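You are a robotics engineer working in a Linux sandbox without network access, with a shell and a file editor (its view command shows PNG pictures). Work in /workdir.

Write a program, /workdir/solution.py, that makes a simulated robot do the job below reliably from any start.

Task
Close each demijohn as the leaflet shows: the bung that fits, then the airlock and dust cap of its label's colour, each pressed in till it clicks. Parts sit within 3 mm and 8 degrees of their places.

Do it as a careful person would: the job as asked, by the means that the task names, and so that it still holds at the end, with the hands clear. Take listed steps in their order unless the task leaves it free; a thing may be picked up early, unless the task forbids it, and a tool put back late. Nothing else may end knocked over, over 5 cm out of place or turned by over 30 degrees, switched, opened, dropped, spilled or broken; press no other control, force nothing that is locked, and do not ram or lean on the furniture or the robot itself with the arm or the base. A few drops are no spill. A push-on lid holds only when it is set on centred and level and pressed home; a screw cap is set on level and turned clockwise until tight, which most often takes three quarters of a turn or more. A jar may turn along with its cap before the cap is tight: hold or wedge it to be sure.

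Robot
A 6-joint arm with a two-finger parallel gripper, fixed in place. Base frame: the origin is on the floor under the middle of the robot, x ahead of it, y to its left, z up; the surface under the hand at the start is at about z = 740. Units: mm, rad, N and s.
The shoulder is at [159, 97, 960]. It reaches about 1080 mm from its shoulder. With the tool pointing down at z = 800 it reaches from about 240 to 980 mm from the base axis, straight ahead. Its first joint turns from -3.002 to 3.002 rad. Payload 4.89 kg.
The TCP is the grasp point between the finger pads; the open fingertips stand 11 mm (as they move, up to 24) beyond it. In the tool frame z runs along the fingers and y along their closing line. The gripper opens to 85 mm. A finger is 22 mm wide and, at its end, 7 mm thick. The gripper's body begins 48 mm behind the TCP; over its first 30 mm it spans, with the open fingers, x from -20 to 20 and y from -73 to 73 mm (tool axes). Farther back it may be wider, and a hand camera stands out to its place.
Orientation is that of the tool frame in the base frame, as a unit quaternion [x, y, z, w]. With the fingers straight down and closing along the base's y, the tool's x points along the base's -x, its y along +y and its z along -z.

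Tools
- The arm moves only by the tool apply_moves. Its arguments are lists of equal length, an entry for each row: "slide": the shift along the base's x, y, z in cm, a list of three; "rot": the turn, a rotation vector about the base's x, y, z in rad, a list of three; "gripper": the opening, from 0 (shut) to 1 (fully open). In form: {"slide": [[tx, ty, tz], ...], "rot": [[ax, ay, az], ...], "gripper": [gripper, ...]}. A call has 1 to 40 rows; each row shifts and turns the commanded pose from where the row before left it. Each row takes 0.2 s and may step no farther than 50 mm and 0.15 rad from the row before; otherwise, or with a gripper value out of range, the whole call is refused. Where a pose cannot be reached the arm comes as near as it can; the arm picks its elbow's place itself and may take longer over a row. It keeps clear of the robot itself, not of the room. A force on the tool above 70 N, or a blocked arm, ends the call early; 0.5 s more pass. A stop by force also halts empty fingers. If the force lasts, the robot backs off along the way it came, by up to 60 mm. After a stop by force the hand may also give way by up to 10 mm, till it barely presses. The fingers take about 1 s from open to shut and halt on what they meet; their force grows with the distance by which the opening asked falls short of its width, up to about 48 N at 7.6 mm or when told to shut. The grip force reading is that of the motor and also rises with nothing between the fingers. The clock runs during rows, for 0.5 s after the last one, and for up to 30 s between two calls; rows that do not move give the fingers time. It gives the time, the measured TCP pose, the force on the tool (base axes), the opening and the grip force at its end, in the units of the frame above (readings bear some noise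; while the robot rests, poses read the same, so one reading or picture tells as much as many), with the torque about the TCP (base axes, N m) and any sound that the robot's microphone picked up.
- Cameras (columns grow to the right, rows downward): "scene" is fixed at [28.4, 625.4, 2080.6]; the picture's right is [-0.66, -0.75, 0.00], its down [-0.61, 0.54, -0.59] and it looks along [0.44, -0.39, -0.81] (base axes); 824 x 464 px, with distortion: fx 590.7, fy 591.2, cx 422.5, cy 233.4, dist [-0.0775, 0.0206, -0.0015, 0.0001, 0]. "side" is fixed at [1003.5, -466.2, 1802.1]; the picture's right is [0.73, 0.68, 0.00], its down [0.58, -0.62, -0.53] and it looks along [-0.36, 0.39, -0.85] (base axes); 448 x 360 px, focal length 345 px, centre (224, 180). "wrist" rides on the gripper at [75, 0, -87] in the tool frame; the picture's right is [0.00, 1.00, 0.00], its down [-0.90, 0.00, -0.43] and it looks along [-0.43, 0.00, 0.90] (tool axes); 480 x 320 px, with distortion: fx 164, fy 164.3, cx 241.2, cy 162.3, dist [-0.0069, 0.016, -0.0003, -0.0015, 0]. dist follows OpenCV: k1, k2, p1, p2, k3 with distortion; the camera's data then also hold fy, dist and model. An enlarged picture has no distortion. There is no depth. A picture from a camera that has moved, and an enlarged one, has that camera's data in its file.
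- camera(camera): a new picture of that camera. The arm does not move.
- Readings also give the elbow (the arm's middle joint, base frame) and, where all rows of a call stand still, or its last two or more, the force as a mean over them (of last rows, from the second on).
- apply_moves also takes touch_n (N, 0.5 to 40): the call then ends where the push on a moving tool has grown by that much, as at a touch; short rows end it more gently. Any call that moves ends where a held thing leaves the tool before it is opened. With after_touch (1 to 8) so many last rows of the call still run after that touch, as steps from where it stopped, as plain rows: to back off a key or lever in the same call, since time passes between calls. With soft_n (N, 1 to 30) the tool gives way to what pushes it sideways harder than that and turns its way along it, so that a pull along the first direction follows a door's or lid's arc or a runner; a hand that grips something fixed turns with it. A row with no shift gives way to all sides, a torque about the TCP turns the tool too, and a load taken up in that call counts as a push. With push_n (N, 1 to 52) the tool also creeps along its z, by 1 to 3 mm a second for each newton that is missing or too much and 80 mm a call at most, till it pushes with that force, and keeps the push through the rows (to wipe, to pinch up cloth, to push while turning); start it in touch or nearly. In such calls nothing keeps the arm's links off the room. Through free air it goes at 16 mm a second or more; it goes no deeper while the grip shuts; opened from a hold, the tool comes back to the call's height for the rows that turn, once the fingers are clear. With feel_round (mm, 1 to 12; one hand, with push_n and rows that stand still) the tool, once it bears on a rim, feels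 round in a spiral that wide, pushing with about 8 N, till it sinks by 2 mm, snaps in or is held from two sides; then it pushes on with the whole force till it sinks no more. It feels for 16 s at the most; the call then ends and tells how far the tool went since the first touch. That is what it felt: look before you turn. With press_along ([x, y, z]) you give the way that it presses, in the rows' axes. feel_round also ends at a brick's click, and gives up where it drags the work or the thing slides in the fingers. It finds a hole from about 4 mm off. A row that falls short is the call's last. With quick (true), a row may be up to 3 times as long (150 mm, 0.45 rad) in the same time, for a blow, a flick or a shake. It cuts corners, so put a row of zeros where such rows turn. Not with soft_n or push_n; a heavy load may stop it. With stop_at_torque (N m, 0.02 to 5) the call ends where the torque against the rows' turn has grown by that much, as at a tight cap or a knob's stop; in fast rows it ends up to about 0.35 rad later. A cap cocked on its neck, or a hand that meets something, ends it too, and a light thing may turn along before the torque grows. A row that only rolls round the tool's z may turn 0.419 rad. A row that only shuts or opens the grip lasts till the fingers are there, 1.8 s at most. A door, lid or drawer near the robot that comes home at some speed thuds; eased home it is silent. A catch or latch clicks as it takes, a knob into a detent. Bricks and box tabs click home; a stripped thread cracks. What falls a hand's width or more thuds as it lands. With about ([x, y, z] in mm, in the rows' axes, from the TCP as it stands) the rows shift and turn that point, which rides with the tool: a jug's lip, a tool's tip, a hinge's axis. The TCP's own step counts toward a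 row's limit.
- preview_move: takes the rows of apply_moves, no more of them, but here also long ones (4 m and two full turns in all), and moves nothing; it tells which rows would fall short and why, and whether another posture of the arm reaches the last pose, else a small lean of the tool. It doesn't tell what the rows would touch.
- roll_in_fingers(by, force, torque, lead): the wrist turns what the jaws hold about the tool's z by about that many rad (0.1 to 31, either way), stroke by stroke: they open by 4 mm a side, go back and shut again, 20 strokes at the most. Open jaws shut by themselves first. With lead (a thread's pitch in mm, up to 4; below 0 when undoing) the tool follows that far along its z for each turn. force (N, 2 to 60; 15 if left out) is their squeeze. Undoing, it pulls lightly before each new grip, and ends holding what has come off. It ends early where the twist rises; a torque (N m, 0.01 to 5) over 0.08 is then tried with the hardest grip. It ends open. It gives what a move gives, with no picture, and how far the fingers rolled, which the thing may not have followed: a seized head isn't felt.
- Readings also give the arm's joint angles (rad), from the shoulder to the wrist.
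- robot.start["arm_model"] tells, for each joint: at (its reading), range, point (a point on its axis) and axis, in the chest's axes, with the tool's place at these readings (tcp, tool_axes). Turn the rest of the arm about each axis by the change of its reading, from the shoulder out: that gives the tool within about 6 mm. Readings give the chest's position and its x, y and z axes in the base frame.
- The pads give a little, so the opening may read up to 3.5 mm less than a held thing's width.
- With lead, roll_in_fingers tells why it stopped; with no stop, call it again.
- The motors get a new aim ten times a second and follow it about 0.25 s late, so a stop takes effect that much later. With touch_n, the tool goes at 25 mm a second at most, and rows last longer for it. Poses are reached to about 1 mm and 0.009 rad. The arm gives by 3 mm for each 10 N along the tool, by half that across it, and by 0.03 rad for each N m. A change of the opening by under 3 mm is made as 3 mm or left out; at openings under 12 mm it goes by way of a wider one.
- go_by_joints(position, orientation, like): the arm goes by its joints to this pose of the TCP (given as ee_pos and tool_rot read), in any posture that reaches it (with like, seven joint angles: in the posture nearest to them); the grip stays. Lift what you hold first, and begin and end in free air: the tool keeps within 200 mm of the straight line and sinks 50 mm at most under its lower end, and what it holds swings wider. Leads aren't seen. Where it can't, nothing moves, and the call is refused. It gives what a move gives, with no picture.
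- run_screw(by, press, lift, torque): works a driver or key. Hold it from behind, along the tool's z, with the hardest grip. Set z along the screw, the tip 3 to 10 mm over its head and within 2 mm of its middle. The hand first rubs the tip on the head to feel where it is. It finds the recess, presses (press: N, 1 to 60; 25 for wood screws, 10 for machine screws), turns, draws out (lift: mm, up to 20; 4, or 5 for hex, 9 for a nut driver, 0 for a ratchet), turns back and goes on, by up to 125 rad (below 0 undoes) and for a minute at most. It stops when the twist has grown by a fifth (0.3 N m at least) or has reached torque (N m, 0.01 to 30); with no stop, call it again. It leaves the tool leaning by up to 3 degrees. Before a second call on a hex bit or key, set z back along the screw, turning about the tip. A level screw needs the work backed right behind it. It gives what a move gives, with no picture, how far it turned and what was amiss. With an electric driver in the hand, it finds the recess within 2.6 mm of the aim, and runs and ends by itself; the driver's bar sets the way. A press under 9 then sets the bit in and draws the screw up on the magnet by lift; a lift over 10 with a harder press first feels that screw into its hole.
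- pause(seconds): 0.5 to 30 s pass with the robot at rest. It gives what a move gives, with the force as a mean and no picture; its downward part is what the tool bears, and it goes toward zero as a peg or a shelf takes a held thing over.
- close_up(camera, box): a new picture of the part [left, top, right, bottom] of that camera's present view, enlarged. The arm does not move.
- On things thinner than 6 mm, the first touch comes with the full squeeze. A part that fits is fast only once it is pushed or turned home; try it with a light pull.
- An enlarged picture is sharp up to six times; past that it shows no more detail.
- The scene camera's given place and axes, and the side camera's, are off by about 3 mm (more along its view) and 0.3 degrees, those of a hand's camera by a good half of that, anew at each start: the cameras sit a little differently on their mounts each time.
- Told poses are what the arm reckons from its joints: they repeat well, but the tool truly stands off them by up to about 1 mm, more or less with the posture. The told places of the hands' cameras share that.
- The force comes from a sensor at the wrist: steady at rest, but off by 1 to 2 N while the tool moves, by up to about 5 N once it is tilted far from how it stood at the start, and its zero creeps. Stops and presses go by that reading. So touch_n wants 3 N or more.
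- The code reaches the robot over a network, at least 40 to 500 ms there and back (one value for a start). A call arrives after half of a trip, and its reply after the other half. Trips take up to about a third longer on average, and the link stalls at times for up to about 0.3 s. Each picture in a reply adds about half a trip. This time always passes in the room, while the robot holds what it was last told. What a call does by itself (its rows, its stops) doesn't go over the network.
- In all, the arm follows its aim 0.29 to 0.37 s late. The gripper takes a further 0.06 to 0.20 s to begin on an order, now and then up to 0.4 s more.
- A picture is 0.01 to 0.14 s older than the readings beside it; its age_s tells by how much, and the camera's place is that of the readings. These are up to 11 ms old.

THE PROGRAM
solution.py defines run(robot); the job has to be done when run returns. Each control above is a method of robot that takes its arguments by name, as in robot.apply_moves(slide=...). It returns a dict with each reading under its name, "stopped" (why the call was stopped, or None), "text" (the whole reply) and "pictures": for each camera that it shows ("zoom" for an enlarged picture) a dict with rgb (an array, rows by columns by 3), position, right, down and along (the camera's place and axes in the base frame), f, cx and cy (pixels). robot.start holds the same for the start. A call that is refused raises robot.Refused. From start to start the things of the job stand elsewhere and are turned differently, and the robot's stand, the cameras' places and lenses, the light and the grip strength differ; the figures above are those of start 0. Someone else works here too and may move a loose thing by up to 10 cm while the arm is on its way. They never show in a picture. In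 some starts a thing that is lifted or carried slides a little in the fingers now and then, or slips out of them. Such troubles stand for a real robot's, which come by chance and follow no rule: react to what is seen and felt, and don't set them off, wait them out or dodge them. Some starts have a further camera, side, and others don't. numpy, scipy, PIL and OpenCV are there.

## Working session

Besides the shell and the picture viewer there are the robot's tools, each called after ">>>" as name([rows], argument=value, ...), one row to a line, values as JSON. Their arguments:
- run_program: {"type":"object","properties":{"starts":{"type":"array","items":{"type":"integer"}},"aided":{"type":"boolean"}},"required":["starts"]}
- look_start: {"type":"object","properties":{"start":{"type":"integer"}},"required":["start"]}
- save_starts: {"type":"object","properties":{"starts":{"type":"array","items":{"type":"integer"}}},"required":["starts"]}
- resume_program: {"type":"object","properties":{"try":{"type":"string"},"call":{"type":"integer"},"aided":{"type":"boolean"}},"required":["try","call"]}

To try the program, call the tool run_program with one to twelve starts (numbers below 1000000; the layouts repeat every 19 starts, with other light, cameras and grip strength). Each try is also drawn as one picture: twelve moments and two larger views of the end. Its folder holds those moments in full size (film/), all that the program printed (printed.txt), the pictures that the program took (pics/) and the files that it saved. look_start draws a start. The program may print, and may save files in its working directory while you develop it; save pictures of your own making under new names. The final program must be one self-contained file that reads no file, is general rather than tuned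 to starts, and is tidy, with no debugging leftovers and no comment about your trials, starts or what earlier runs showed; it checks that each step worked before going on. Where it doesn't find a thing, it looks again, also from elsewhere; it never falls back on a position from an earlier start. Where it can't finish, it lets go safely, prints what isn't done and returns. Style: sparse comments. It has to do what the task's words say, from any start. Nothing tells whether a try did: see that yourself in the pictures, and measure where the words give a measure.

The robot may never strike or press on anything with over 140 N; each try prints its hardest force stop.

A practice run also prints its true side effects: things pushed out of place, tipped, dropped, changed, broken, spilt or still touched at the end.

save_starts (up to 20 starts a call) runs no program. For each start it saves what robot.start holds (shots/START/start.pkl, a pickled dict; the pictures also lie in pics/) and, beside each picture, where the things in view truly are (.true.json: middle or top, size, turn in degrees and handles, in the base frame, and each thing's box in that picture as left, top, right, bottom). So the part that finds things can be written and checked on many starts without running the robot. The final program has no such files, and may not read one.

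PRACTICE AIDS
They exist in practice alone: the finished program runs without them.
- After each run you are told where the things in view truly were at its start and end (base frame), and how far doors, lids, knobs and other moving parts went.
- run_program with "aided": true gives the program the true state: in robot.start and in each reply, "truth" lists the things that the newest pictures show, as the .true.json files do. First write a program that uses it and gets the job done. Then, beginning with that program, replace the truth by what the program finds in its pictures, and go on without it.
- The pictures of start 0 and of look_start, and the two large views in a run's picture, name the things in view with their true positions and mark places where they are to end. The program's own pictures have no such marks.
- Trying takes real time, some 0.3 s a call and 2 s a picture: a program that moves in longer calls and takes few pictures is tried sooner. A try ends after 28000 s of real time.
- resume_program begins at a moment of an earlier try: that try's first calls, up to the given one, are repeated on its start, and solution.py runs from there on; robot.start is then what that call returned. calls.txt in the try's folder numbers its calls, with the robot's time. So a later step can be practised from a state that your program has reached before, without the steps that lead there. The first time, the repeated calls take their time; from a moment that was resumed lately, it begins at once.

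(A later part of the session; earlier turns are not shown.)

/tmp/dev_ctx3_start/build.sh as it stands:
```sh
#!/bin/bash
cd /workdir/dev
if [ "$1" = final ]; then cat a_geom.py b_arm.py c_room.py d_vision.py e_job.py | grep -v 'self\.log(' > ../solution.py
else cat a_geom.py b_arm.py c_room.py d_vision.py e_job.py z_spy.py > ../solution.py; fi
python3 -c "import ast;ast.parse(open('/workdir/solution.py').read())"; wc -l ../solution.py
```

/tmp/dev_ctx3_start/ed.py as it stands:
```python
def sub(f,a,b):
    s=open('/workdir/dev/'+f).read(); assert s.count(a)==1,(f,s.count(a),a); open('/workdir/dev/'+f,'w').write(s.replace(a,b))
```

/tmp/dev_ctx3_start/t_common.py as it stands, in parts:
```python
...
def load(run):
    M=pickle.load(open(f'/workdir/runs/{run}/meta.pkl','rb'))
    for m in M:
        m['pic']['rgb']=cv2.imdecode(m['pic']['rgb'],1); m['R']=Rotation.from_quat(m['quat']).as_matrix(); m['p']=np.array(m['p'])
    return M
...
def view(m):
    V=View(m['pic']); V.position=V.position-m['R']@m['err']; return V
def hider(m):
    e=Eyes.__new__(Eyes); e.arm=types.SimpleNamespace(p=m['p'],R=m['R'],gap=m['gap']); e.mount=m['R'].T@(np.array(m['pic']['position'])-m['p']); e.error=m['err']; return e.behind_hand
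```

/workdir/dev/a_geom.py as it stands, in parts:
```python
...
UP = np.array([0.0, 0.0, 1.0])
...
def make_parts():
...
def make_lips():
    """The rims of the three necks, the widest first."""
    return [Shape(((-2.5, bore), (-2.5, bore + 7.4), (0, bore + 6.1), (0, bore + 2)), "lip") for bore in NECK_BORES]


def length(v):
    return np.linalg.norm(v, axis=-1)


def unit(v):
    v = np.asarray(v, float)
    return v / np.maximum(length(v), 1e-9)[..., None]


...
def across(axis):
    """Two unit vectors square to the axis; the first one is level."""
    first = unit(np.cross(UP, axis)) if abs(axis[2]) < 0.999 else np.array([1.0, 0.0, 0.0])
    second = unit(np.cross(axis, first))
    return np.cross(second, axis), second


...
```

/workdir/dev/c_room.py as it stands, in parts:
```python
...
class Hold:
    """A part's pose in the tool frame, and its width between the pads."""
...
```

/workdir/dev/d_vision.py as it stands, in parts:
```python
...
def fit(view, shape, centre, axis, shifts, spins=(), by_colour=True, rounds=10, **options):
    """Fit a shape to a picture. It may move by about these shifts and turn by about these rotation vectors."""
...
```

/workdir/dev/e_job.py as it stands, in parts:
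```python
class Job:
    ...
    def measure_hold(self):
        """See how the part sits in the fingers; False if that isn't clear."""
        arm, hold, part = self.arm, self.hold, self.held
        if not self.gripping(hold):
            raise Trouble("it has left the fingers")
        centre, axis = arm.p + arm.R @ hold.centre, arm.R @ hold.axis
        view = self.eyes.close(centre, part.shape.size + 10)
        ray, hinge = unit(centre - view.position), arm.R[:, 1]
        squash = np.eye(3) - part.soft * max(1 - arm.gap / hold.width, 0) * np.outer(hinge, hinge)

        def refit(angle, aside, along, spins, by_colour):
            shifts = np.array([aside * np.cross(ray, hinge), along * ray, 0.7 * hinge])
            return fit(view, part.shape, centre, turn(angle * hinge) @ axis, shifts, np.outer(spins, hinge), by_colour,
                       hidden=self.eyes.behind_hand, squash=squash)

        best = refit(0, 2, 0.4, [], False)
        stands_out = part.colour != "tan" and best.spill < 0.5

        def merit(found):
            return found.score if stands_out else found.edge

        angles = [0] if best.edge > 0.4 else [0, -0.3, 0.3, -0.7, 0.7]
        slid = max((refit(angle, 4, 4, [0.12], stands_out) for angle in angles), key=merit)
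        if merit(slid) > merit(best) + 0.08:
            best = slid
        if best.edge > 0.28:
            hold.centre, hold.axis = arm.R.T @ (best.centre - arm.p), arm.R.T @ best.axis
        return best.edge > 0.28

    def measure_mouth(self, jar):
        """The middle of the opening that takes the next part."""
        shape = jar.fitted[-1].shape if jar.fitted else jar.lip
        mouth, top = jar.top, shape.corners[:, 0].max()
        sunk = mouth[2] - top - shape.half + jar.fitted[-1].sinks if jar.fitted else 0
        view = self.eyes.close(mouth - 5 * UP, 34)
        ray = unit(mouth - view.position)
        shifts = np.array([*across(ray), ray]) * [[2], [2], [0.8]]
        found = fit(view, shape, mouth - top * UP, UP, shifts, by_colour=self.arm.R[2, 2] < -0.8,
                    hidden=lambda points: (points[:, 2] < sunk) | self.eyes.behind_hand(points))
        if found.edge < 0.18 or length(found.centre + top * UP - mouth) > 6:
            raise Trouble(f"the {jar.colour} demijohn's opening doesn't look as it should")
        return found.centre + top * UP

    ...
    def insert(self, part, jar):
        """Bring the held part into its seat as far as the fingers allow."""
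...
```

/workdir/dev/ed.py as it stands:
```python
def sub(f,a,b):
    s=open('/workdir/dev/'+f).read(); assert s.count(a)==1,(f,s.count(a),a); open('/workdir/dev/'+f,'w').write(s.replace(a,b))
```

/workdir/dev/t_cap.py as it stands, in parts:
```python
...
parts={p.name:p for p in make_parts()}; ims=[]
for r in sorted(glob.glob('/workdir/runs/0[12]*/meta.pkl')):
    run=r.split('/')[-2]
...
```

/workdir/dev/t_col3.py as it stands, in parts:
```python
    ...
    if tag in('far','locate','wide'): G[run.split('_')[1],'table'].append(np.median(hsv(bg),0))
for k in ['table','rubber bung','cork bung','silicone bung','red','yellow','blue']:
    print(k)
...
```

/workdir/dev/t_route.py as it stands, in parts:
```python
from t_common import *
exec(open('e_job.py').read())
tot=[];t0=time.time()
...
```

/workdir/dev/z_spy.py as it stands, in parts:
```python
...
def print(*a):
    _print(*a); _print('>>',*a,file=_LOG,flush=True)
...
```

View /workdir/my/m.png

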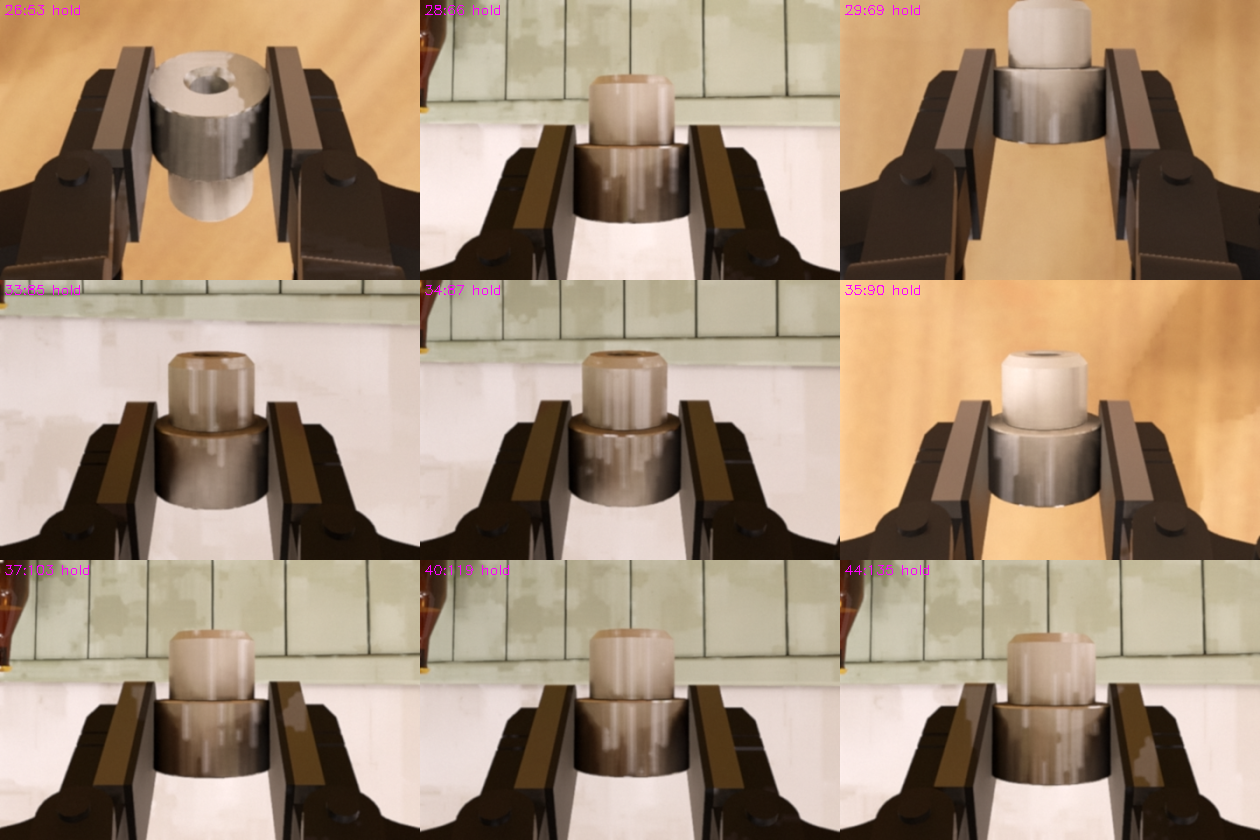

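```bash
cd /workdir/dev; cat > t_hold.py <<'EOF'
from t_common import *
import glob
src=open('e_job.py').read()
def job(a=None,b=None):
    g=dict(globals()); 
    if a: assert src.count(a)==1
    exec(src.replace(a,b) if a else src,g); return g['Job']
A=job(); B=job('part.colour != "tan" and best.spill < 0.5','part.colour not in ("tan", "white") and best.spill < 0.5')
parts={p.name:p for p in make_parts()}
for r in sorted(glob.glob('/workdir/runs/0[12]*/meta.pkl')):
    run=r.split('/')[-2]
    if run<'012': continue
    for i,m in enumerate(load(run)):
        if m['tag'][0]!='hold' or m['tag'][1]!='silicone bung': continue
        part=parts[m['tag'][1]]; V=view(m); out=[]
        for Jc in (A,B):
            J=Jc.__new__(Jc); J.arm=types.SimpleNamespace(p=m['p'],R=m['R'],gap=m['gap'],squeeze=20); J.held=part
            J.hold=Hold(m['tag'][2].copy(),m['tag'][3].copy(),2*part.radius); J.gripping=lambda h:True
            J.eyes=types.SimpleNamespace(close=lambda *a:V,behind_hand=hider(m))
            ok=J.measure_hold(); t=m['truth'].get(part.name)
            s='%d moved %4.1f turned %4.1f'%(ok,length(J.hold.centre-m['tag'][2]),np.degrees(np.arccos(min(1,J.hold.axis@m['tag'][3]))))
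            if t: s+=' err %4.1f'%length(m['p']+m['R']@J.hold.centre-t['centre'])
            out.append(s)
        print(run,i,'Rz %.1f'%m['R'][2,2],' | '.join(out),flush=True)
EOF
OMP_NUM_THREADS=1 OPENBLAS_NUM_THREADS=1 timeout 570 python3 t_hold.py > /tmp/hold.txt; grep -v "1 moved  0.0 turned  0.0.*1 moved  0.0 turned  0.0" /tmp/hold.txt; wc -l /tmp/hold.txt
```

```text
013_start14 30 Rz -1.0 1 moved  0.8 turned  0.0 err  0.8 | 1 moved  0.8 turned  0.0 err  0.8
013_start3 26 Rz -0.9 1 moved  0.5 turned  0.0 err  1.9 | 1 moved  0.5 turned  0.0 err  1.9
014_start17 77 Rz -0.5 1 moved  0.7 turned  0.0 err  1.0 | 1 moved  0.7 turned  0.0 err  1.0
014_start17 78 Rz -0.5 1 moved  0.7 turned  0.0 err  0.9 | 1 moved  0.7 turned  0.0 err  0.9
014_start17 79 Rz -0.5 1 moved  0.6 turned  0.0 err  0.7 | 1 moved  0.9 turned  0.0 err  1.2
014_start17 80 Rz -0.5 1 moved  0.6 turned  0.0 err  0.8 | 1 moved  0.9 turned  0.0 err  1.6
014_start17 81 Rz -0.5 1 moved  0.7 turned  0.0 err  1.0 | 1 moved  0.7 turned  0.0 err  1.0
014_start17 82 Rz -0.5 1 moved  0.8 turned  0.0 err  0.9 | 1 moved  0.8 turned  0.0 err  0.9
014_start17 83 Rz -0.5 1 moved  0.7 turned  0.0 err  0.8 | 1 moved  0.7 turned  0.0 err  0.8
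014_start17 84 Rz -0.5 1 moved  0.8 turned  0.0 err  1.2 | 1 moved  0.6 turned  0.0 err  0.8
014_start17 85 Rz -0.5 1 moved  0.8 turned  0.0 err  0.9 | 1 moved  0.8 turned  0.0 err  0.9
014_start17 86 Rz -0.5 1 moved  0.6 turned  0.0 err  0.9 | 1 moved  0.6 turned  0.0 err  0.9
014_start17 87 Rz -0.5 1 moved  0.8 turned  0.0 err  1.7 | 1 moved  0.8 turned  0.0 err  1.7
014_start17 88 Rz -0.5 1 moved  0.6 turned  0.0 err  0.8 | 1 moved  0.6 turned  0.0 err  0.8
014_start17 89 Rz -0.5 1 moved  0.7 turned  0.0 err  0.5 | 1 moved  0.7 turned  0.0 err  1.3
015_start0 32 Rz -0.2 1 moved  4.1 turned  2.3 err  3.6 | 1 moved  4.1 turned  2.3 err  3.6
015_start0 33 Rz -0.2 1 moved  0.7 turned  0.0 err  4.2 | 1 moved  0.7 turned  0.0 err  4.2
015_start17 49 Rz -0.8 1 moved  0.8 turned  0.0 err  1.3 | 1 moved  0.8 turned  0.0 err  1.3
015_start17 51 Rz -0.5 1 moved  0.8 turned  0.0 err  0.6 | 1 moved  0.8 turned  0.0 err  0.6
015_start17 53 Rz -0.5 1 moved  0.4 turned  0.0 err  1.5 | 1 moved  0.4 turned  0.0 err  1.5
015_start5 41 Rz -0.5 1 moved  0.5 turned  0.0 err  0.9 | 1 moved  0.5 turned  0.0 err  0.9
015_start8 27 Rz -0.3 1 moved  0.6 turned  0.0 err  1.0 | 1 moved  0.6 turned  0.0 err  1.0
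016_start1 91 Rz -1.0 1 moved  0.5 turned  0.0 err  1.4 | 1 moved  0.5 turned  0.0 err  1.4
016_start2 30 Rz -1.0 1 moved  0.7 turned  0.0 err  1.2 | 1 moved  0.7 turned  0.0 err  1.2
016_start4 30 Rz -1.0 1 moved  0.9 turned  0.0 err  0.7 | 1 moved  0.9 turned  0.0 err  0.7
016_start6 37 Rz -1.0 1 moved  1.2 turned  0.0 err  1.3 | 1 moved  1.2 turned  0.0 err  1.3
016_start7 32 Rz -1.0 1 moved  0.9 turned  0.0 err  1.8 | 1 moved  0.9 turned  0.0 err  1.8
016_start9 25 Rz -1.0 1 moved  0.8 turned  0.0 err  1.3 | 1 moved  0.8 turned  0.0 err  1.3
020_start1 31 Rz -1.0 1 moved  1.2 turned  0.0 err  0.6 | 1 moved  1.2 turned  0.0 err  0.6
020_start10 25 Rz -1.0 1 moved  0.5 turned  0.0 err  1.7 | 1 moved  0.5 turned  0.0 err  1.7
020_start11 30 Rz -1.0 1 moved  0.9 turned  0.0 err  0.4 | 1 moved  0.9 turned  0.0 err  0.4
020_start12 27 Rz -1.0 1 moved  0.8 turned  0.0 err  1.3 | 1 moved  0.8 turned  0.0 err  1.3
020_start13 23 Rz -1.0 1 moved  1.0 turned  0.0 err  1.8 | 1 moved  1.0 turned  0.0 err  1.8
020_start18 32 Rz -1.0 1 moved  0.6 turned  0.0 err  2.4 | 1 moved  0.6 turned  0.0 err  2.4
020_start22 30 Rz -0.9 1 moved  1.0 turned  0.0 err  1.1 | 1 moved  1.0 turned  0.0 err  1.1
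020_start31 31 Rz -1.0 1 moved  0.7 turned  0.0 err  1.1 | 1 moved  0.7 turned  0.0 err  1.1
021_start113 33 Rz -1.0 1 moved  0.6 turned  0.0 err  0.6 | 1 moved  0.5 turned  0.0 err  0.6
021_start114 31 Rz -1.0 1 moved  0.9 turned  0.0 err  1.4 | 1 moved  0.9 turned  0.0 err  1.4
021_start119 33 Rz -0.5 1 moved  0.9 turned  0.0 err  0.4 | 1 moved  0.8 turned  0.0 err  0.4
021_start120 33 Rz -1.0 1 moved  0.9 turned  0.0 err  1.2 | 1 moved  0.9 turned  0.0 err  1.2
021_start126 38 Rz -1.0 1 moved  1.2 turned  0.0 err  2.0 | 1 moved  1.2 turned  0.0 err  2.0
021_start128 31 Rz -1.0 1 moved  1.1 turned  0.0 err  1.5 | 1 moved  1.1 turned  0.0 err  1.5
021_start129 36 Rz -1.0 1 moved  0.8 turned  0.0 err  1.2 | 1 moved  0.8 turned  0.0 err  1.2
021_start131 39 Rz -1.0 1 moved  0.8 turned  0.0 err  1.7 | 1 moved  0.8 turned  0.0 err  1.7
021_start136 25 Rz -0.9 1 moved  0.6 turned  0.0 err  1.5 | 1 moved  0.6 turned  0.0 err  1.5
021_start141 24 Rz -1.0 1 moved  0.6 turned  0.0 err  1.7 | 1 moved  0.6 turned  0.0 err  1.7
021_start149 41 Rz -1.0 1 moved  1.0 turned  0.0 err  0.7 | 1 moved  1.0 turned  0.0 err  0.7
021_start156 32 Rz -1.0 1 moved  1.0 turned  0.0 err  2.1 | 1 moved  1.0 turned  0.0 err  2.1
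022_start119 31 Rz -1.0 1 moved  0.8 turned  0.0 err  0.5 | 1 moved  0.8 turned  0.0 err  0.5
022_start131 38 Rz -1.0 1 moved  0.4 turned  0.0 err  1.2 | 1 moved  0.4 turned  0.0 err  1.2
023_start200 25 Rz -1.0 1 moved  0.8 turned  0.0 | 1 moved  0.8 turned  0.0
023_start201 28 Rz -1.0 1 moved  1.0 turned  0.0 | 1 moved  1.0 turned  0.0
023_start202 25 Rz -1.0 1 moved  0.7 turned  0.0 | 1 moved  0.7 turned  0.0
023_start203 26 Rz -1.0 1 moved  0.7 turned  0.0 | 1 moved  0.7 turned  0.0
023_start203 28 Rz -0.5 1 moved 16.7 turned  5.6 | 1 moved  2.9 turned  9.9
023_start203 29 Rz -0.8 1 moved 14.9 turned  4.3 | 1 moved  1.9 turned  3.0
023_start203 33 Rz -0.3 1 moved  2.1 turned  5.5 | 1 moved  2.0 turned  5.4
023_start203 34 Rz -0.4 1 moved  0.3 turned  0.0 | 1 moved  0.3 turned  0.0
023_start203 35 Rz -0.9 1 moved  4.3 turned  0.8 | 1 moved  0.8 turned  0.0
023_start203 37 Rz -0.5 1 moved 15.7 turned  4.5 | 1 moved  1.2 turned  0.0
023_start203 38 Rz -0.8 1 moved 14.8 turned  3.9 | 1 moved  3.4 turned  3.2
023_start203 40 Rz -0.5 1 moved 15.7 turned  2.0 | 1 moved  1.3 turned  0.0
023_start203 41 Rz -0.8 1 moved 13.3 turned  7.8 | 1 moved  0.3 turned  0.0
023_start203 44 Rz -0.5 1 moved 17.3 turned  5.4 | 1 moved  1.2 turned  0.0
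023_start204 34 Rz -1.0 1 moved  0.9 turned  0.0 | 1 moved  0.9 turned  0.0
023_start205 35 Rz -1.0 1 moved  0.3 turned  0.0 | 1 moved  0.3 turned  0.0
023_start206 29 Rz -1.0 1 moved  0.8 turned  0.0 | 1 moved  0.8 turned  0.0
023_start207 40 Rz -1.0 1 moved  0.8 turned  0.0 | 1 moved  0.8 turned  0.0
023_start208 34 Rz -1.0 1 moved  0.7 turned  0.0 | 1 moved  0.7 turned  0.0
023_start209 32 Rz -1.0 1 moved  0.4 turned  0.0 | 1 moved  0.4 turned  0.0
023_start210 30 Rz -1.0 1 moved  1.4 turned  0.0 | 1 moved  1.4 turned  0.0
023_start211 29 Rz -1.0 1 moved  0.7 turned  0.0 | 1 moved  0.7 turned  0.0
72 /tmp/hold.txt
```

```bash
cd /workdir/dev; python3 - <<'EOF'
import sys; sys.path.insert(0,'/workdir/dev')
from ed import sub
sub('e_job.py','part.colour != "tan" and best.spill < 0.5','part.colour not in ("tan", "white") and best.spill < 0.5')
EOF
cat > t_mouth.py <<'EOF'
from t_common import *
import glob
parts={p.name:p for p in make_parts()}; lips={round(l.radius.item(),2):l for l in make_lips()}
rows=[]
for r in sorted(glob.glob('/workdir/runs/0[12]*/meta.pkl'))[int(sys.argv[1])::2]:
    run=r.split('/')[-2]
    if run<'015': continue
    for i,m in enumerate(load(run)):
        if m['tag'][0]!='mouth': continue
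        if m['R'][2,2]<-0.8 and i%3: continue
        name,mouth=m['tag'][1:]; V=view(m); hid=hider(m)
        shape=parts[name].shape if name in parts else lips[round(name,2)]
        top=shape.corners[:,0].max(); sunk=mouth[2]-top-shape.half+parts[name].sinks if name in parts else 0
        ray=unit(mouth-V.position); out=[]
        C=np.linalg.cholesky(np.linalg.inv(np.diag([1/4,1/4,1/0.64])+np.outer(ray,ray)/0.64)).T
        for sh in (np.diag([2,2,1.0]),np.array([*across(ray),ray])*[[2],[2],[0.8]],C):
            f=fit(V,shape,mouth-top*UP,UP,sh,by_colour=m['R'][2,2]<-0.8,hidden=lambda P:(P[:,2]<sunk)|hid(P))
            d=f.centre+top*UP-mouth; lv=unit(ray*[1,1,0]); out.append((d@lv,d@np.cross(UP,lv),d[2],f.edge))
        rows.append((run,i,name,ray[2],np.array(out)))
pickle.dump(rows,open('/tmp/mouth%s.pkl'%sys.argv[1],'wb'))
EOF
export OMP_NUM_THREADS=1 OPENBLAS_NUM_THREADS=1; (timeout 560 python3 t_mouth.py 0 & timeout 560 python3 t_mouth.py 1; wait); python3 - <<'EOF'
import pickle,numpy as np
np.set_printoptions(precision=2,suppress=True,linewidth=150)
R=sum((pickle.load(open(f'/tmp/mouth{k}.pkl','rb')) for k in (0,1)),[])
for name,sel in (('steep',lambda z:z<-0.7),('mid',lambda z:-0.7<=z<-0.3),('level',lambda z:z>=-0.3)):
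    A=np.array([r[4] for r in R if sel(r[3])]); print(name,len(A))
    if len(A): print(np.c_[np.sqrt((A[...,:3]**2).mean(0)),np.abs(A[...,:3]).max(0),A[...,3].min(0)])
for r in R:
    if np.abs(r[4][:,:3]).max()>2.2: print(r[:3],round(r[3],2),r[4].ravel())
EOF
```

```text
steep 74
[[0.4  0.26 0.65 1.21 0.54 1.64 0.35]
 [0.38 0.26 0.61 1.12 0.54 1.48 0.36]
 [0.38 0.26 0.5  1.13 0.54 1.29 0.36]]
mid 76
[[0.99 0.41 0.49 3.11 2.1  1.1  0.38]
 [0.77 0.41 0.51 2.66 2.12 1.03 0.36]
 [0.77 0.41 0.49 2.65 2.12 0.95 0.41]]
level 89
[[2.04 0.46 0.71 4.81 2.37 3.51 0.21]
 [1.15 0.52 0.97 2.58 2.14 3.76 0.23]
 [1.08 0.45 0.67 2.27 2.15 3.5  0.21]]
('015_start0', 221, 'blue airlock') -0.13 [ 4.01 -0.62 -0.36  0.64  2.39 -0.74 -0.22  0.61  2.16 -0.76 -0.19  0.6 ]
('015_start5', 55, 23.700000000000003) -0.23 [ 2.52 -0.15 -0.14  0.41  0.21 -0.05  0.3   0.39  0.22 -0.05  0.29  0.39]
('015_start5', 119, 'blue airlock') -0.14 [ 3.29 -0.85 -0.21  0.63  1.04 -0.63 -0.03  0.6   0.92 -0.64 -0.02  0.6 ]
('015_start5', 127, 'yellow airlock') -0.14 [ 3.38 -0.47  0.01  0.63  1.54 -0.33  0.25  0.6   1.47 -0.33  0.26  0.6 ]
('016_start7', 42, 'silicone bung') -0.06 [ 2.29 -0.04  0.28  0.38 -0.37 -0.31  0.83  0.37 -0.32 -0.31  0.83  0.37]
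('020_start13', 33, 'silicone bung') -0.08 [ 2.73 -0.36  0.88  0.36 -0.4  -0.66  1.08  0.34 -0.35 -0.67  1.07  0.34]
('021_start113', 43, 'silicone bung') 0.05 [-2.99 -2.37  0.51  0.43 -0.51 -2.14  0.64  0.4  -0.47 -2.15  0.64  0.4 ]
('021_start119', 43, 'silicone bung') -0.21 [ 2.75 -0.54  0.08  0.42  1.73 -0.45  0.35  0.4   1.67 -0.44  0.37  0.4 ]
('021_start119', 90, 'yellow airlock') -0.14 [ 3.69 -0.37 -0.66  0.64  2.21 -0.28 -0.47  0.61  1.76 -0.23 -0.42  0.6 ]
('021_start119', 92, 'yellow airlock') -0.14 [ 3.96 -0.53 -0.56  0.65  2.41 -0.47 -0.36  0.62  2.1  -0.45 -0.33  0.61]
('021_start119', 94, 'yellow airlock') -0.15 [ 3.87 -0.64 -0.61  0.65  2.35 -0.59 -0.39  0.61  2.13 -0.59 -0.36  0.61]
('021_start119', 96, 'yellow airlock') -0.13 [ 3.68 -0.45 -0.62  0.64  2.29 -0.38 -0.45  0.61  2.14 -0.38 -0.43  0.6 ]
('021_start119', 108, 'yellow airlock') -0.13 [ 3.55 -0.33 -0.44  0.63  2.37 -0.27 -0.32  0.61  2.1  -0.25 -0.28  0.6 ]
('021_start119', 110, 'yellow airlock') -0.14 [ 3.37 -0.62 -0.62  0.64  2.01 -0.56 -0.44  0.62  1.86 -0.55 -0.42  0.61]
('021_start119', 112, 'yellow airlock') -0.14 [ 3.91 -0.45 -0.67  0.64  2.58 -0.39 -0.49  0.61  2.27 -0.36 -0.45  0.6 ]
('021_start119', 114, 'yellow airlock') -0.13 [ 3.55 -0.52 -0.38  0.64  2.36 -0.48 -0.24  0.61  2.23 -0.48 -0.22  0.61]
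('021_start129', 46, 'silicone bung') -0.02 [2.53 0.15 0.59 0.57 0.06 0.26 1.99 0.58 0.79 0.25 0.61 0.55]
('022_start119', 49, 'cork bung') -0.37 [ 2.51 -0.38 -0.52  0.38  1.42 -0.23 -0.02  0.36  1.38 -0.23  0.01  0.41]
('023_start200', 41, 'cork bung') -0.15 [ 2.55  0.04  0.44  0.42  0.84 -0.03  0.65  0.41  0.84 -0.03  0.65  0.41]
('023_start206', 37, 20.9) 0.14 [-0.25 -0.36 -0.6   0.22  1.07  1.19 -2.9   0.27 -0.06 -0.34 -0.58  0.22]
('023_start206', 39, 20.9) 0.15 [-0.33 -0.28 -0.74  0.22  0.79 -1.05 -2.86  0.23 -0.1  -0.29 -0.69  0.22]
('023_start206', 41, 20.9) 0.15 [ 0.01 -0.08 -0.31  0.21  0.92 -1.5  -2.95  0.25  0.1  -0.08 -0.26  0.21]
('023_start208', 44, 'silicone bung') 0.08 [ 3.38 -0.43  0.91  0.48  1.73 -0.07  0.92  0.46  1.56 -0.05  0.9   0.46]
('015_start8', 69, 'rubber bung') -0.38 [3.11 0.3  0.42 0.55 2.66 0.28 0.61 0.54 2.65 0.28 0.62 0.54]
('015_start8', 78, 'cork bung') -0.38 [2.65 0.59 0.35 0.5  2.17 0.59 0.58 0.49 2.17 0.59 0.58 0.49]
('015_start8', 84, 'blue airlock') 0.28 [ 3.77 -0.07  1.64  0.7   2.41  0.01  1.15  0.68  2.16  0.03  1.05  0.67]
('015_start8', 90, 'blue airlock') 0.28 [ 4.81 -0.09  2.01  0.72  2.2   0.16  1.04  0.69  2.09  0.15  1.    0.68]
('015_start8', 98, 'blue airlock') -0.06 [ 3.87 -0.15 -0.01  0.61 -0.11  1.51  3.76  0.51  1.86 -0.15  0.12  0.57]
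('015_start8', 112, 'yellow airlock') -0.13 [ 4.22  0.56 -0.14  0.63  2.11  0.37  0.14  0.58  1.88  0.35  0.17  0.58]
('016_start9', 39, 'silicone bung') -0.03 [-1.52 -0.14  3.51  0.56 -0.44 -0.    3.51  0.55  0.01  0.75  3.5   0.53]
('021_start141', 34, 'silicone bung') -0.39 [-2.5  -2.1   0.59  0.6  -1.87 -2.12  0.29  0.59 -1.77 -2.12  0.24  0.58]
('023_start201', 58, 'yellow airlock') -0.13 [ 3.16 -0.52 -0.23  0.62  1.84 -0.56 -0.05  0.6   1.73 -0.56 -0.04  0.6 ]
('023_start203', 54, 'silicone bung') -0.07 [ 3.04  0.18  0.04  0.31 -1.05  0.06 -0.03  0.29 -0.9   0.04 -0.07  0.29]
```

```bash
cd /workdir/dev; python3 - <<'EOF'
import sys; sys.path.insert(0,'/workdir/dev')
from ed import sub
sub('e_job.py','''        shifts = np.array([*across(ray), ray]) * [[2], [2], [0.8]]
''','''        trust = np.diag([0.25, 0.25, 1.5]) + 1.5 * np.outer(ray, ray)       # a picture says little about depth
        shifts = np.linalg.cholesky(np.linalg.inv(trust)).T
''')
EOF
./build.sh final; python3 lint.py; sed -i 's/DROPS=0/DROPS=1/' z_spy.py; ./build.sh; grep -n "DROPS=" z_spy.py
```

```text
1579 ../solution.py
unused []
1669 ../solution.py
78:JOBS=[]; MISS=0.0; DROPS=1
```

>>> run_program(starts=[2,9,12,16], aided=true)

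```text
start 2: the program ran to its end; ended at 5879 s after 1912 calls; force stops 0; side effects: none; picture: runs/024_start2/film.png
truly, at the start (base frame, mm): rubber bung middle [625.0, 501.0, 755.0], turned 24.0 degrees; cork bung middle [819.0, 88.0, 755.0], turned -78.0 degrees; silicone bung middle [529.0, 280.0, 755.0], turned -51.0 degrees; red airlock middle [559.0, -35.0, 756.0], turned 6.0 degrees; yellow airlock middle [497.0, -224.0, 756.0], turned 12.0 degrees; blue airlock middle [525.0, 71.0, 756.0], turned -43.0 degrees; red dust cap middle [711.0, 547.0, 747.0], turned 96.0 degrees; yellow dust cap middle [810.0, 221.0, 747.0], turned 102.0 degrees; blue dust cap middle [521.0, 187.0, 747.0], turned 80.0 degrees; demijohn carrier middle [695.0, 100.0, 838.0], turned -90.0 degrees
truly, at the end (base frame, mm): rubber bung middle [695.0, 225.0, 936.0], turned 64.0 degrees; cork bung middle [695.0, 100.0, 936.0], turned -15.0 degrees; silicone bung middle [695.0, -25.0, 936.0], turned -100.0 degrees; red airlock middle [695.0, 225.0, 966.0], turned -125.0 degrees; yellow airlock middle [695.0, 100.0, 966.0], turned 166.0 degrees; blue airlock middle [695.0, -25.0, 966.0], turned 66.0 degrees; red dust cap middle [377.0, 438.0, 759.0], turned 144.0 degrees; yellow dust cap middle [695.0, 100.0, 999.0], turned -172.0 degrees; blue dust cap middle [695.0, -25.0, 999.0], turned -151.0 degrees; demijohn carrier middle [695.0, 100.0, 838.0], turned -90.0 degrees
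rubber bung: the move was stopped (forced drop)
cork bung: the move was stopped (forced drop)
silicone bung: the move was stopped (forced drop)
red airlock: the move was stopped (forced drop)
yellow airlock: the move was stopped (forced drop)
blue airlock: the move was stopped (forced drop)
red dust cap: the move was stopped (forced drop)
red dust cap: the arm fell short of its aim
yellow dust cap: the move was stopped (forced drop)
blue dust cap: the move was stopped (forced drop)
not done: red dust cap
calls 1903 pics 396 cpu 326

start 9: the program ran to its end; ended at 990 s after 384 calls; force stops 0; side effects: none; picture: runs/024_start9/film.png
truly, at the start (base frame, mm): rubber bung middle [536.0, -657.0, 755.0], turned -21.0 degrees; cork bung middle [776.0, -283.0, 755.0], turned -151.0 degrees; silicone bung middle [712.0, -117.0, 755.0], turned 36.0 degrees; red airlock middle [125.0, -668.0, 756.0], turned 42.0 degrees; yellow airlock middle [408.0, -373.0, 756.0], turned -97.0 degrees; blue airlock middle [256.0, -383.0, 756.0], turned 36.0 degrees; red dust cap middle [694.0, -361.0, 747.0], turned -59.0 degrees; yellow dust cap middle [504.0, -305.0, 747.0], turned -97.0 degrees; blue dust cap middle [845.0, -262.0, 747.0], turned -114.0 degrees; demijohn carrier middle [492.0, -491.0, 838.0], turned -135.0 degrees
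truly, at the end (base frame, mm): rubber bung middle [580.0, -403.0, 936.0], turned 153.0 degrees; cork bung middle [492.0, -491.0, 936.0], turned 103.0 degrees; silicone bung middle [369.0, -377.0, 754.0], turned 146.0 degrees; red airlock middle [580.0, -403.0, 966.0], turned 66.0 degrees; yellow airlock middle [492.0, -491.0, 966.0], turned -160.0 degrees; blue airlock middle [256.0, -383.0, 756.0], turned 36.0 degrees; red dust cap middle [580.0, -403.0, 999.0], turned -50.0 degrees; yellow dust cap middle [420.0, -401.0, 747.0], turned -92.0 degrees; blue dust cap middle [845.0, -262.0, 747.0], turned -114.0 degrees; demijohn carrier middle [492.0, -491.0, 838.0], turned -135.0 degrees
red dust cap: the move was stopped (forced drop)
silicone bung: the move was stopped (forced drop)
silicone bung: it can't be grasped where it lies
rubber bung: the move was stopped (forced drop)
cork bung: the move was stopped (forced drop)
silicone bung: it can't be grasped where it lies
silicone bung: it can't be grasped where it lies
red airlock: the move was stopped (forced drop)
yellow airlock: the move was stopped (forced drop)
yellow dust cap: the move was stopped (forced drop)
yellow dust cap: it was not found
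yellow dust cap: it was not found
not done: silicone bung, yellow dust cap, blue airlock, blue dust cap
calls 377 pics 113 cpu 140

start 12: the program ran to its end; ended at 7452 s after 3319 calls; force stops 0; side effects: wine lock0 on the floor; wine bung1 on the floor; picture: runs/024_start12/film.png
truly, at the start (base frame, mm): rubber bung middle [734.0, 330.0, 755.0], turned 7.0 degrees; cork bung middle [568.0, -64.0, 755.0], turned -144.0 degrees; silicone bung middle [513.0, 337.0, 755.0], turned -39.0 degrees; red airlock middle [852.0, -143.0, 756.0], turned -73.0 degrees; yellow airlock middle [478.0, -43.0, 756.0], turned 168.0 degrees; blue airlock middle [480.0, -284.0, 756.0], turned 144.0 degrees; red dust cap middle [890.0, 31.0, 747.0], turned 97.0 degrees; yellow dust cap middle [470.0, 141.0, 747.0], turned -78.0 degrees; blue dust cap middle [843.0, 261.0, 747.0], turned 50.0 degrees; demijohn carrier middle [695.0, 0.0, 838.0], turned -90.0 degrees
truly, at the end (base frame, mm): rubber bung middle [695.0, 125.0, 936.0], turned -7.0 degrees; silicone bung middle [695.0, -125.0, 936.0], turned -75.0 degrees; yellow airlock middle [478.0, -43.0, 756.0], turned 168.0 degrees; blue airlock middle [574.0, -119.0, 775.0], turned -47.0 degrees; red dust cap middle [890.0, 31.0, 747.0], turned 97.0 degrees; yellow dust cap middle [470.0, 141.0, 747.0], turned -78.0 degrees; blue dust cap middle [843.0, 261.0, 747.0], turned 50.0 degrees; demijohn carrier middle [695.0, 0.0, 838.0], turned -90.0 degrees
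silicone bung: the move was stopped (forced drop)
rubber bung: the move was stopped (forced drop)
cork bung: the move was stopped (forced drop)
cork bung: it was not found
cork bung: it was not found
cork bung: it was not found
blue airlock: the move was stopped (forced drop)
blue airlock: the move was stopped (stopped in row 38: the held thing left the tool; the commanded pose is now the measured one)
blue airlock: it doesn't stay in place
blue airlock: it doesn't stay in place
blue airlock: it doesn't stay in place
blue airlock: it doesn't stay in place
blue airlock: it doesn't stay in place
blue airlock: it doesn't stay in place
blue airlock: it doesn't stay in place
blue airlock: it doesn't stay in place
blue airlock: it doesn't stay in place
blue airlock: it doesn't stay in place
blue airlock: it doesn't stay in place
blue airlock: it doesn't stay in place
red airlock: the move was stopped (forced drop)
red airlock: it was not found
blue airlock: it doesn't stay in place
blue airlock: it doesn't stay in place
blue airlock: it was not found
red airlock: it was not found
cork bung: it was not found
red airlock: it was not found
not done: cork bung, red airlock, red dust cap, yellow airlock, yellow dust cap, blue airlock, blue dust cap
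calls 3314 pics 1761 cpu 1332

start 16: the program ran to its end; ended at 993 s after 392 calls; force stops 0; side effects: none; picture: runs/024_start16/film.png
truly, at the start (base frame, mm): rubber bung middle [646.0, 450.0, 755.0], turned -18.0 degrees; cork bung middle [827.0, -33.0, 755.0], turned 13.0 degrees; silicone bung middle [563.0, -1.0, 755.0], turned 138.0 degrees; red airlock middle [517.0, -167.0, 756.0], turned 19.0 degrees; yellow airlock middle [509.0, -271.0, 756.0], turned -115.0 degrees; blue airlock middle [629.0, -382.0, 756.0], turned 56.0 degrees; red dust cap middle [580.0, 124.0, 747.0], turned 145.0 degrees; yellow dust cap middle [863.0, 112.0, 747.0], turned 13.0 degrees; blue dust cap middle [485.0, 277.0, 747.0], turned -102.0 degrees; demijohn carrier middle [695.0, 0.0, 838.0], turned -90.0 degrees; airlock block middle [665.0, -310.0, 752.0], turned -90.0 degrees
truly, at the end (base frame, mm): rubber bung middle [695.0, 125.0, 936.0], turned -53.0 degrees; cork bung middle [695.0, 0.0, 936.0], turned -101.0 degrees; silicone bung middle [604.0, -144.0, 754.0], turned 144.0 degrees; red airlock middle [695.0, 125.0, 966.0], turned -129.0 degrees; yellow airlock middle [695.0, 0.0, 966.0], turned -64.0 degrees; blue airlock middle [629.0, -382.0, 756.0], turned 56.0 degrees; red dust cap middle [695.0, 125.0, 999.0], turned 45.0 degrees; yellow dust cap middle [831.0, 38.0, 747.0], turned 50.0 degrees; blue dust cap middle [485.0, 277.0, 747.0], turned -102.0 degrees; demijohn carrier middle [695.0, 0.0, 838.0], turned -90.0 degrees
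silicone bung: the move was stopped (forced drop)
silicone bung: it can't be grasped where it lies
rubber bung: the move was stopped (forced drop)
cork bung: the move was stopped (forced drop)
silicone bung: it can't be grasped where it lies
silicone bung: it can't be grasped where it lies
red airlock: the move was stopped (forced drop)
yellow airlock: the move was stopped (forced drop)
silicone bung: it can't be grasped where it lies
red dust cap: the move was stopped (forced drop)
yellow dust cap: the fingers did not get hold of it
yellow dust cap: the move was stopped (forced drop)
yellow dust cap: it was not found
yellow dust cap: it was not found
not done: silicone bung, yellow dust cap, blue airlock, blue dust cap
calls 385 pics 119 cpu 170
```

```bash
cd /workdir; grep -n -A48 "DROP red dust cap" runs/024_start2/log.txt | cut -c1-220
```

```text
143:[312 p70 t824.4] DROP red dust cap 29
144-[313 p70 t833.6] HEARD None STOP forced drop gap 31.6 at [713.1, 231.9, 1055.3] F [0.8, 0.9, 0.2]
145->> red dust cap: the move was stopped (forced drop)
146-[314 p70 t835.1] SEARCH red dust cap [ 713.1  231.9 1055.3]
147-[317 p70 t839.9] TRUE MOVE red dust cap [711.0, 547.0, 747.0] [440.0, -108.0, 759.0] 91
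148-[322 p75 t847.0] accept red dust cap e0.48 f0.86 s0.00 x0.28 [ 440.1 -108.6  758.9] [-0.8 -0.6  0. ] ERR [ 0.1 -0.6 -0.1] 179.0deg
149-[324 p76 t852.5] accept red dust cap e0.62 f0.88 s0.00 x0.13 [ 439.7 -109.   757.9] [-0.8 -0.6  0. ] ERR [-0.3 -1.  -1.1] 179.0deg
150-[327 p77 t861.4] accept red dust cap e0.45 f0.69 s0.00 x0.18 [ 440.1 -108.6  758.2] [-0.8 -0.6  0. ] ERR [ 0.1 -0.6 -0.8] 178.9deg
151-[331 p77 t870.5] picked red dust cap straight True hold [ 3.3  0.  11.5] [-1.   0.  -0.3] gap 37.2 27.8
152->> red dust cap: the arm fell short of its aim
153-[334 p77 t883.2] put down red dust cap
154-[336 p78 t890.8] hold red dust cap ['e0.38 f0.59 s0.00 x0.06', 'e0.40 f0.56 s0.00 x0.05', 'e0.30 f0.69 s0.00 x0.06', 'e0.40 f0.58 s0.00 x0.05', 'e0.34 f0.66 s0.00 x0.05', 'e0.11 f0.40 s0.00 x0.07'] moved [ 0.   0.4 -
155-[343 p79 t906.0] accept red dust cap e0.59 f0.95 s0.00 x0.09 [ 456.  -380.5  758.1] [-1.   0.2  0. ] ERR [-0.  -0.5 -0.9] 179.0deg
156-[346 p80 t911.7] accept red dust cap e0.45 f0.90 s0.00 x0.20 [ 456.9 -380.5  758. ] [-1.   0.2  0. ] ERR [ 0.9 -0.5 -1. ] 179.0deg
157-[350 p80 t920.7] picked red dust cap straight True hold [ 2.2 -0.  12.2] [-0.9 -0.  -0.5] gap 37.2 28.2
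158-[353 p81 t934.9] hold red dust cap ['e0.53 f0.78 s0.00 x0.28', 'e0.64 f0.84 s0.00 x0.34'] moved [-1.7 -0.1  0.4] turned 0.8 gap 37.2 28.1 ERR [ 1.7 -0.3 -0.4] 178.2deg
159-[354 p82 t934.9] mouth off [ 1.7  0.1 -0.3]
160-[354 p82 t934.9] mouth e0.54 f0.94 s0.01 x0.16 ERR [ 2.3 -0.6 -0.1] 0.0deg
161-[358 p82 t943.4] depth red dust cap -0.2 [-1.1  0.9  1.4]
162-[359 p82 t960.9] felt -0.1 [-0.2  1.4  8.8] [1.5 3.  0.1]
163-[362 p83 t966.5] hold red dust cap ['e0.52 f0.83 s0.00 x0.27', 'e0.63 f0.81 s0.00 x0.28'] moved [ 0.2 -0.3 -0.1] turned 1.0 gap 37.2 28.1 ERR [ 1.6 -1.  -0.2] 179.4deg
164-[363 p84 t966.5] mouth off [ 1.5 -0.3 -0.5]
165-[363 p84 t966.5] mouth e0.53 f0.88 s0.00 x0.18 ERR [ 2.1 -1.  -0.3] 0.0deg
166-[366 p84 t973.6] depth red dust cap -0.4 [-0.5  1.7  2.6]
167-[367 p84 t991.1] felt -0.2 [-0.2  1.6  8.8] [-0.3  2.4  0.2]
168-[370 p85 t996.7] hold red dust cap ['e0.61 f0.72 s0.00 x0.30', 'e0.63 f0.78 s0.00 x0.31'] moved [-0.2  0.   0. ] turned 0.0 gap 37.2 27.4 ERR [ 1.5 -0.8  0.1] 179.9deg
169-[371 p86 t996.7] mouth off [ 1.8 -0.  -0.2]
170-[371 p86 t996.7] mouth e0.53 f0.94 s0.01 x0.22 ERR [ 2.4 -0.6 -0. ] 0.0deg
171-[374 p86 t1003.8] depth red dust cap -0.2 [-0.8  2.5  2.3]
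172-[375 p86 t1021.2] felt -0.1 [-0.8  1.5  8.8] [-1.1  3.   0.1]
173-[379 p87 t1028.4] hold red dust cap ['e0.61 f0.75 s0.00 x0.29', 'e0.62 f0.81 s0.00 x0.29'] moved [-0.2  0.  -0.5] turned 0.0 gap 37.2 27.9 ERR [ 0.8 -0.4 -0. ] 179.3deg
174-[380 p88 t1028.4] mouth off [ 1.8 -0.  -0.2]
175-[380 p88 t1028.4] mouth e0.53 f0.88 s0.00 x0.22 ERR [ 2.4 -0.7 -0. ] 0.0deg
176-[383 p88 t1035.5] depth red dust cap -0.5 [0.2 1.9 2.4]
177-[384 p88 t1053.0] felt -0.5 [-0.8  1.1  8.9] [-3.1  3.2  0.5]
178-[386 p88 t1056.2] put down red dust cap
179-[389 p89 t1067.8] hold red dust cap ['e0.55 f0.90 s0.00 x0.27', 'e0.56 f0.82 s0.00 x0.28'] moved [1.3 1.  0.2] turned 0.0 gap 37.2 28.0 ERR [ 1.2  0.1 -0.4] 179.9deg
180-[396 p90 t1082.2] accept red dust cap e0.61 f0.95 s0.00 x0.13 [376.9 438.1 758.3] [-0.6 -0.8  0. ] ERR [ 0.9  0.1 -0.7] 178.8deg
181-[399 p91 t1088.1] accept red dust cap e0.47 f0.90 s0.00 x0.25 [377.1 438.3 758.6] [-0.6 -0.8  0. ] ERR [ 1.1  0.3 -0.4] 178.8deg
182-[403 p91 t1097.4] picked red dust cap straight True hold [ 2.6  0.  12.4] [-0.9  0.  -0.5] gap 37.2 27.9
183-[405 p92 t1106.3] hold red dust cap ['e0.53 f0.82 s0.00 x0.29', 'e0.65 f0.84 s0.00 x0.34'] moved [-1.4 -0.2  0.9] turned 0.7 gap 37.2 27.9 ERR [ 2.  -0.8 -0.3] 178.2deg
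184-[406 p93 t1106.3] mouth off [ 1.9  0.3 -0.5]
185-[406 p93 t1106.3] mouth e0.56 f0.84 s0.00 x0.17 ERR [ 2.5 -0.4 -0.3] 0.0deg
186-[409 p93 t1113.4] depth red dust cap -0.4 [0.3 2.5 2.6]
187-[410 p93 t1131.0] felt -0.4 [-0.6  1.5  8.8] [-3.1  2.8  0.4]
188-[414 p94 t1138.1] hold red dust cap ['e0.53 f0.80 s0.00 x0.27', 'e0.63 f0.81 s0.00 x0.28'] moved [-0.1 -0.1 -0.2] turned 0.9 gap 37.2 28.2 ERR [ 1.1 -0.5 -0.3] 179.3deg
189-[415 p95 t1138.1] mouth off [ 2.  -0.  -0.3]
190-[415 p95 t1138.1] mouth e0.53 f0.88 s0.01 x0.18 ERR [ 2.6 -0.7 -0.2] 0.0deg
191-[418 p95 t1145.2] depth red dust cap -0.6 [-0.7  1.4  2.5]
```

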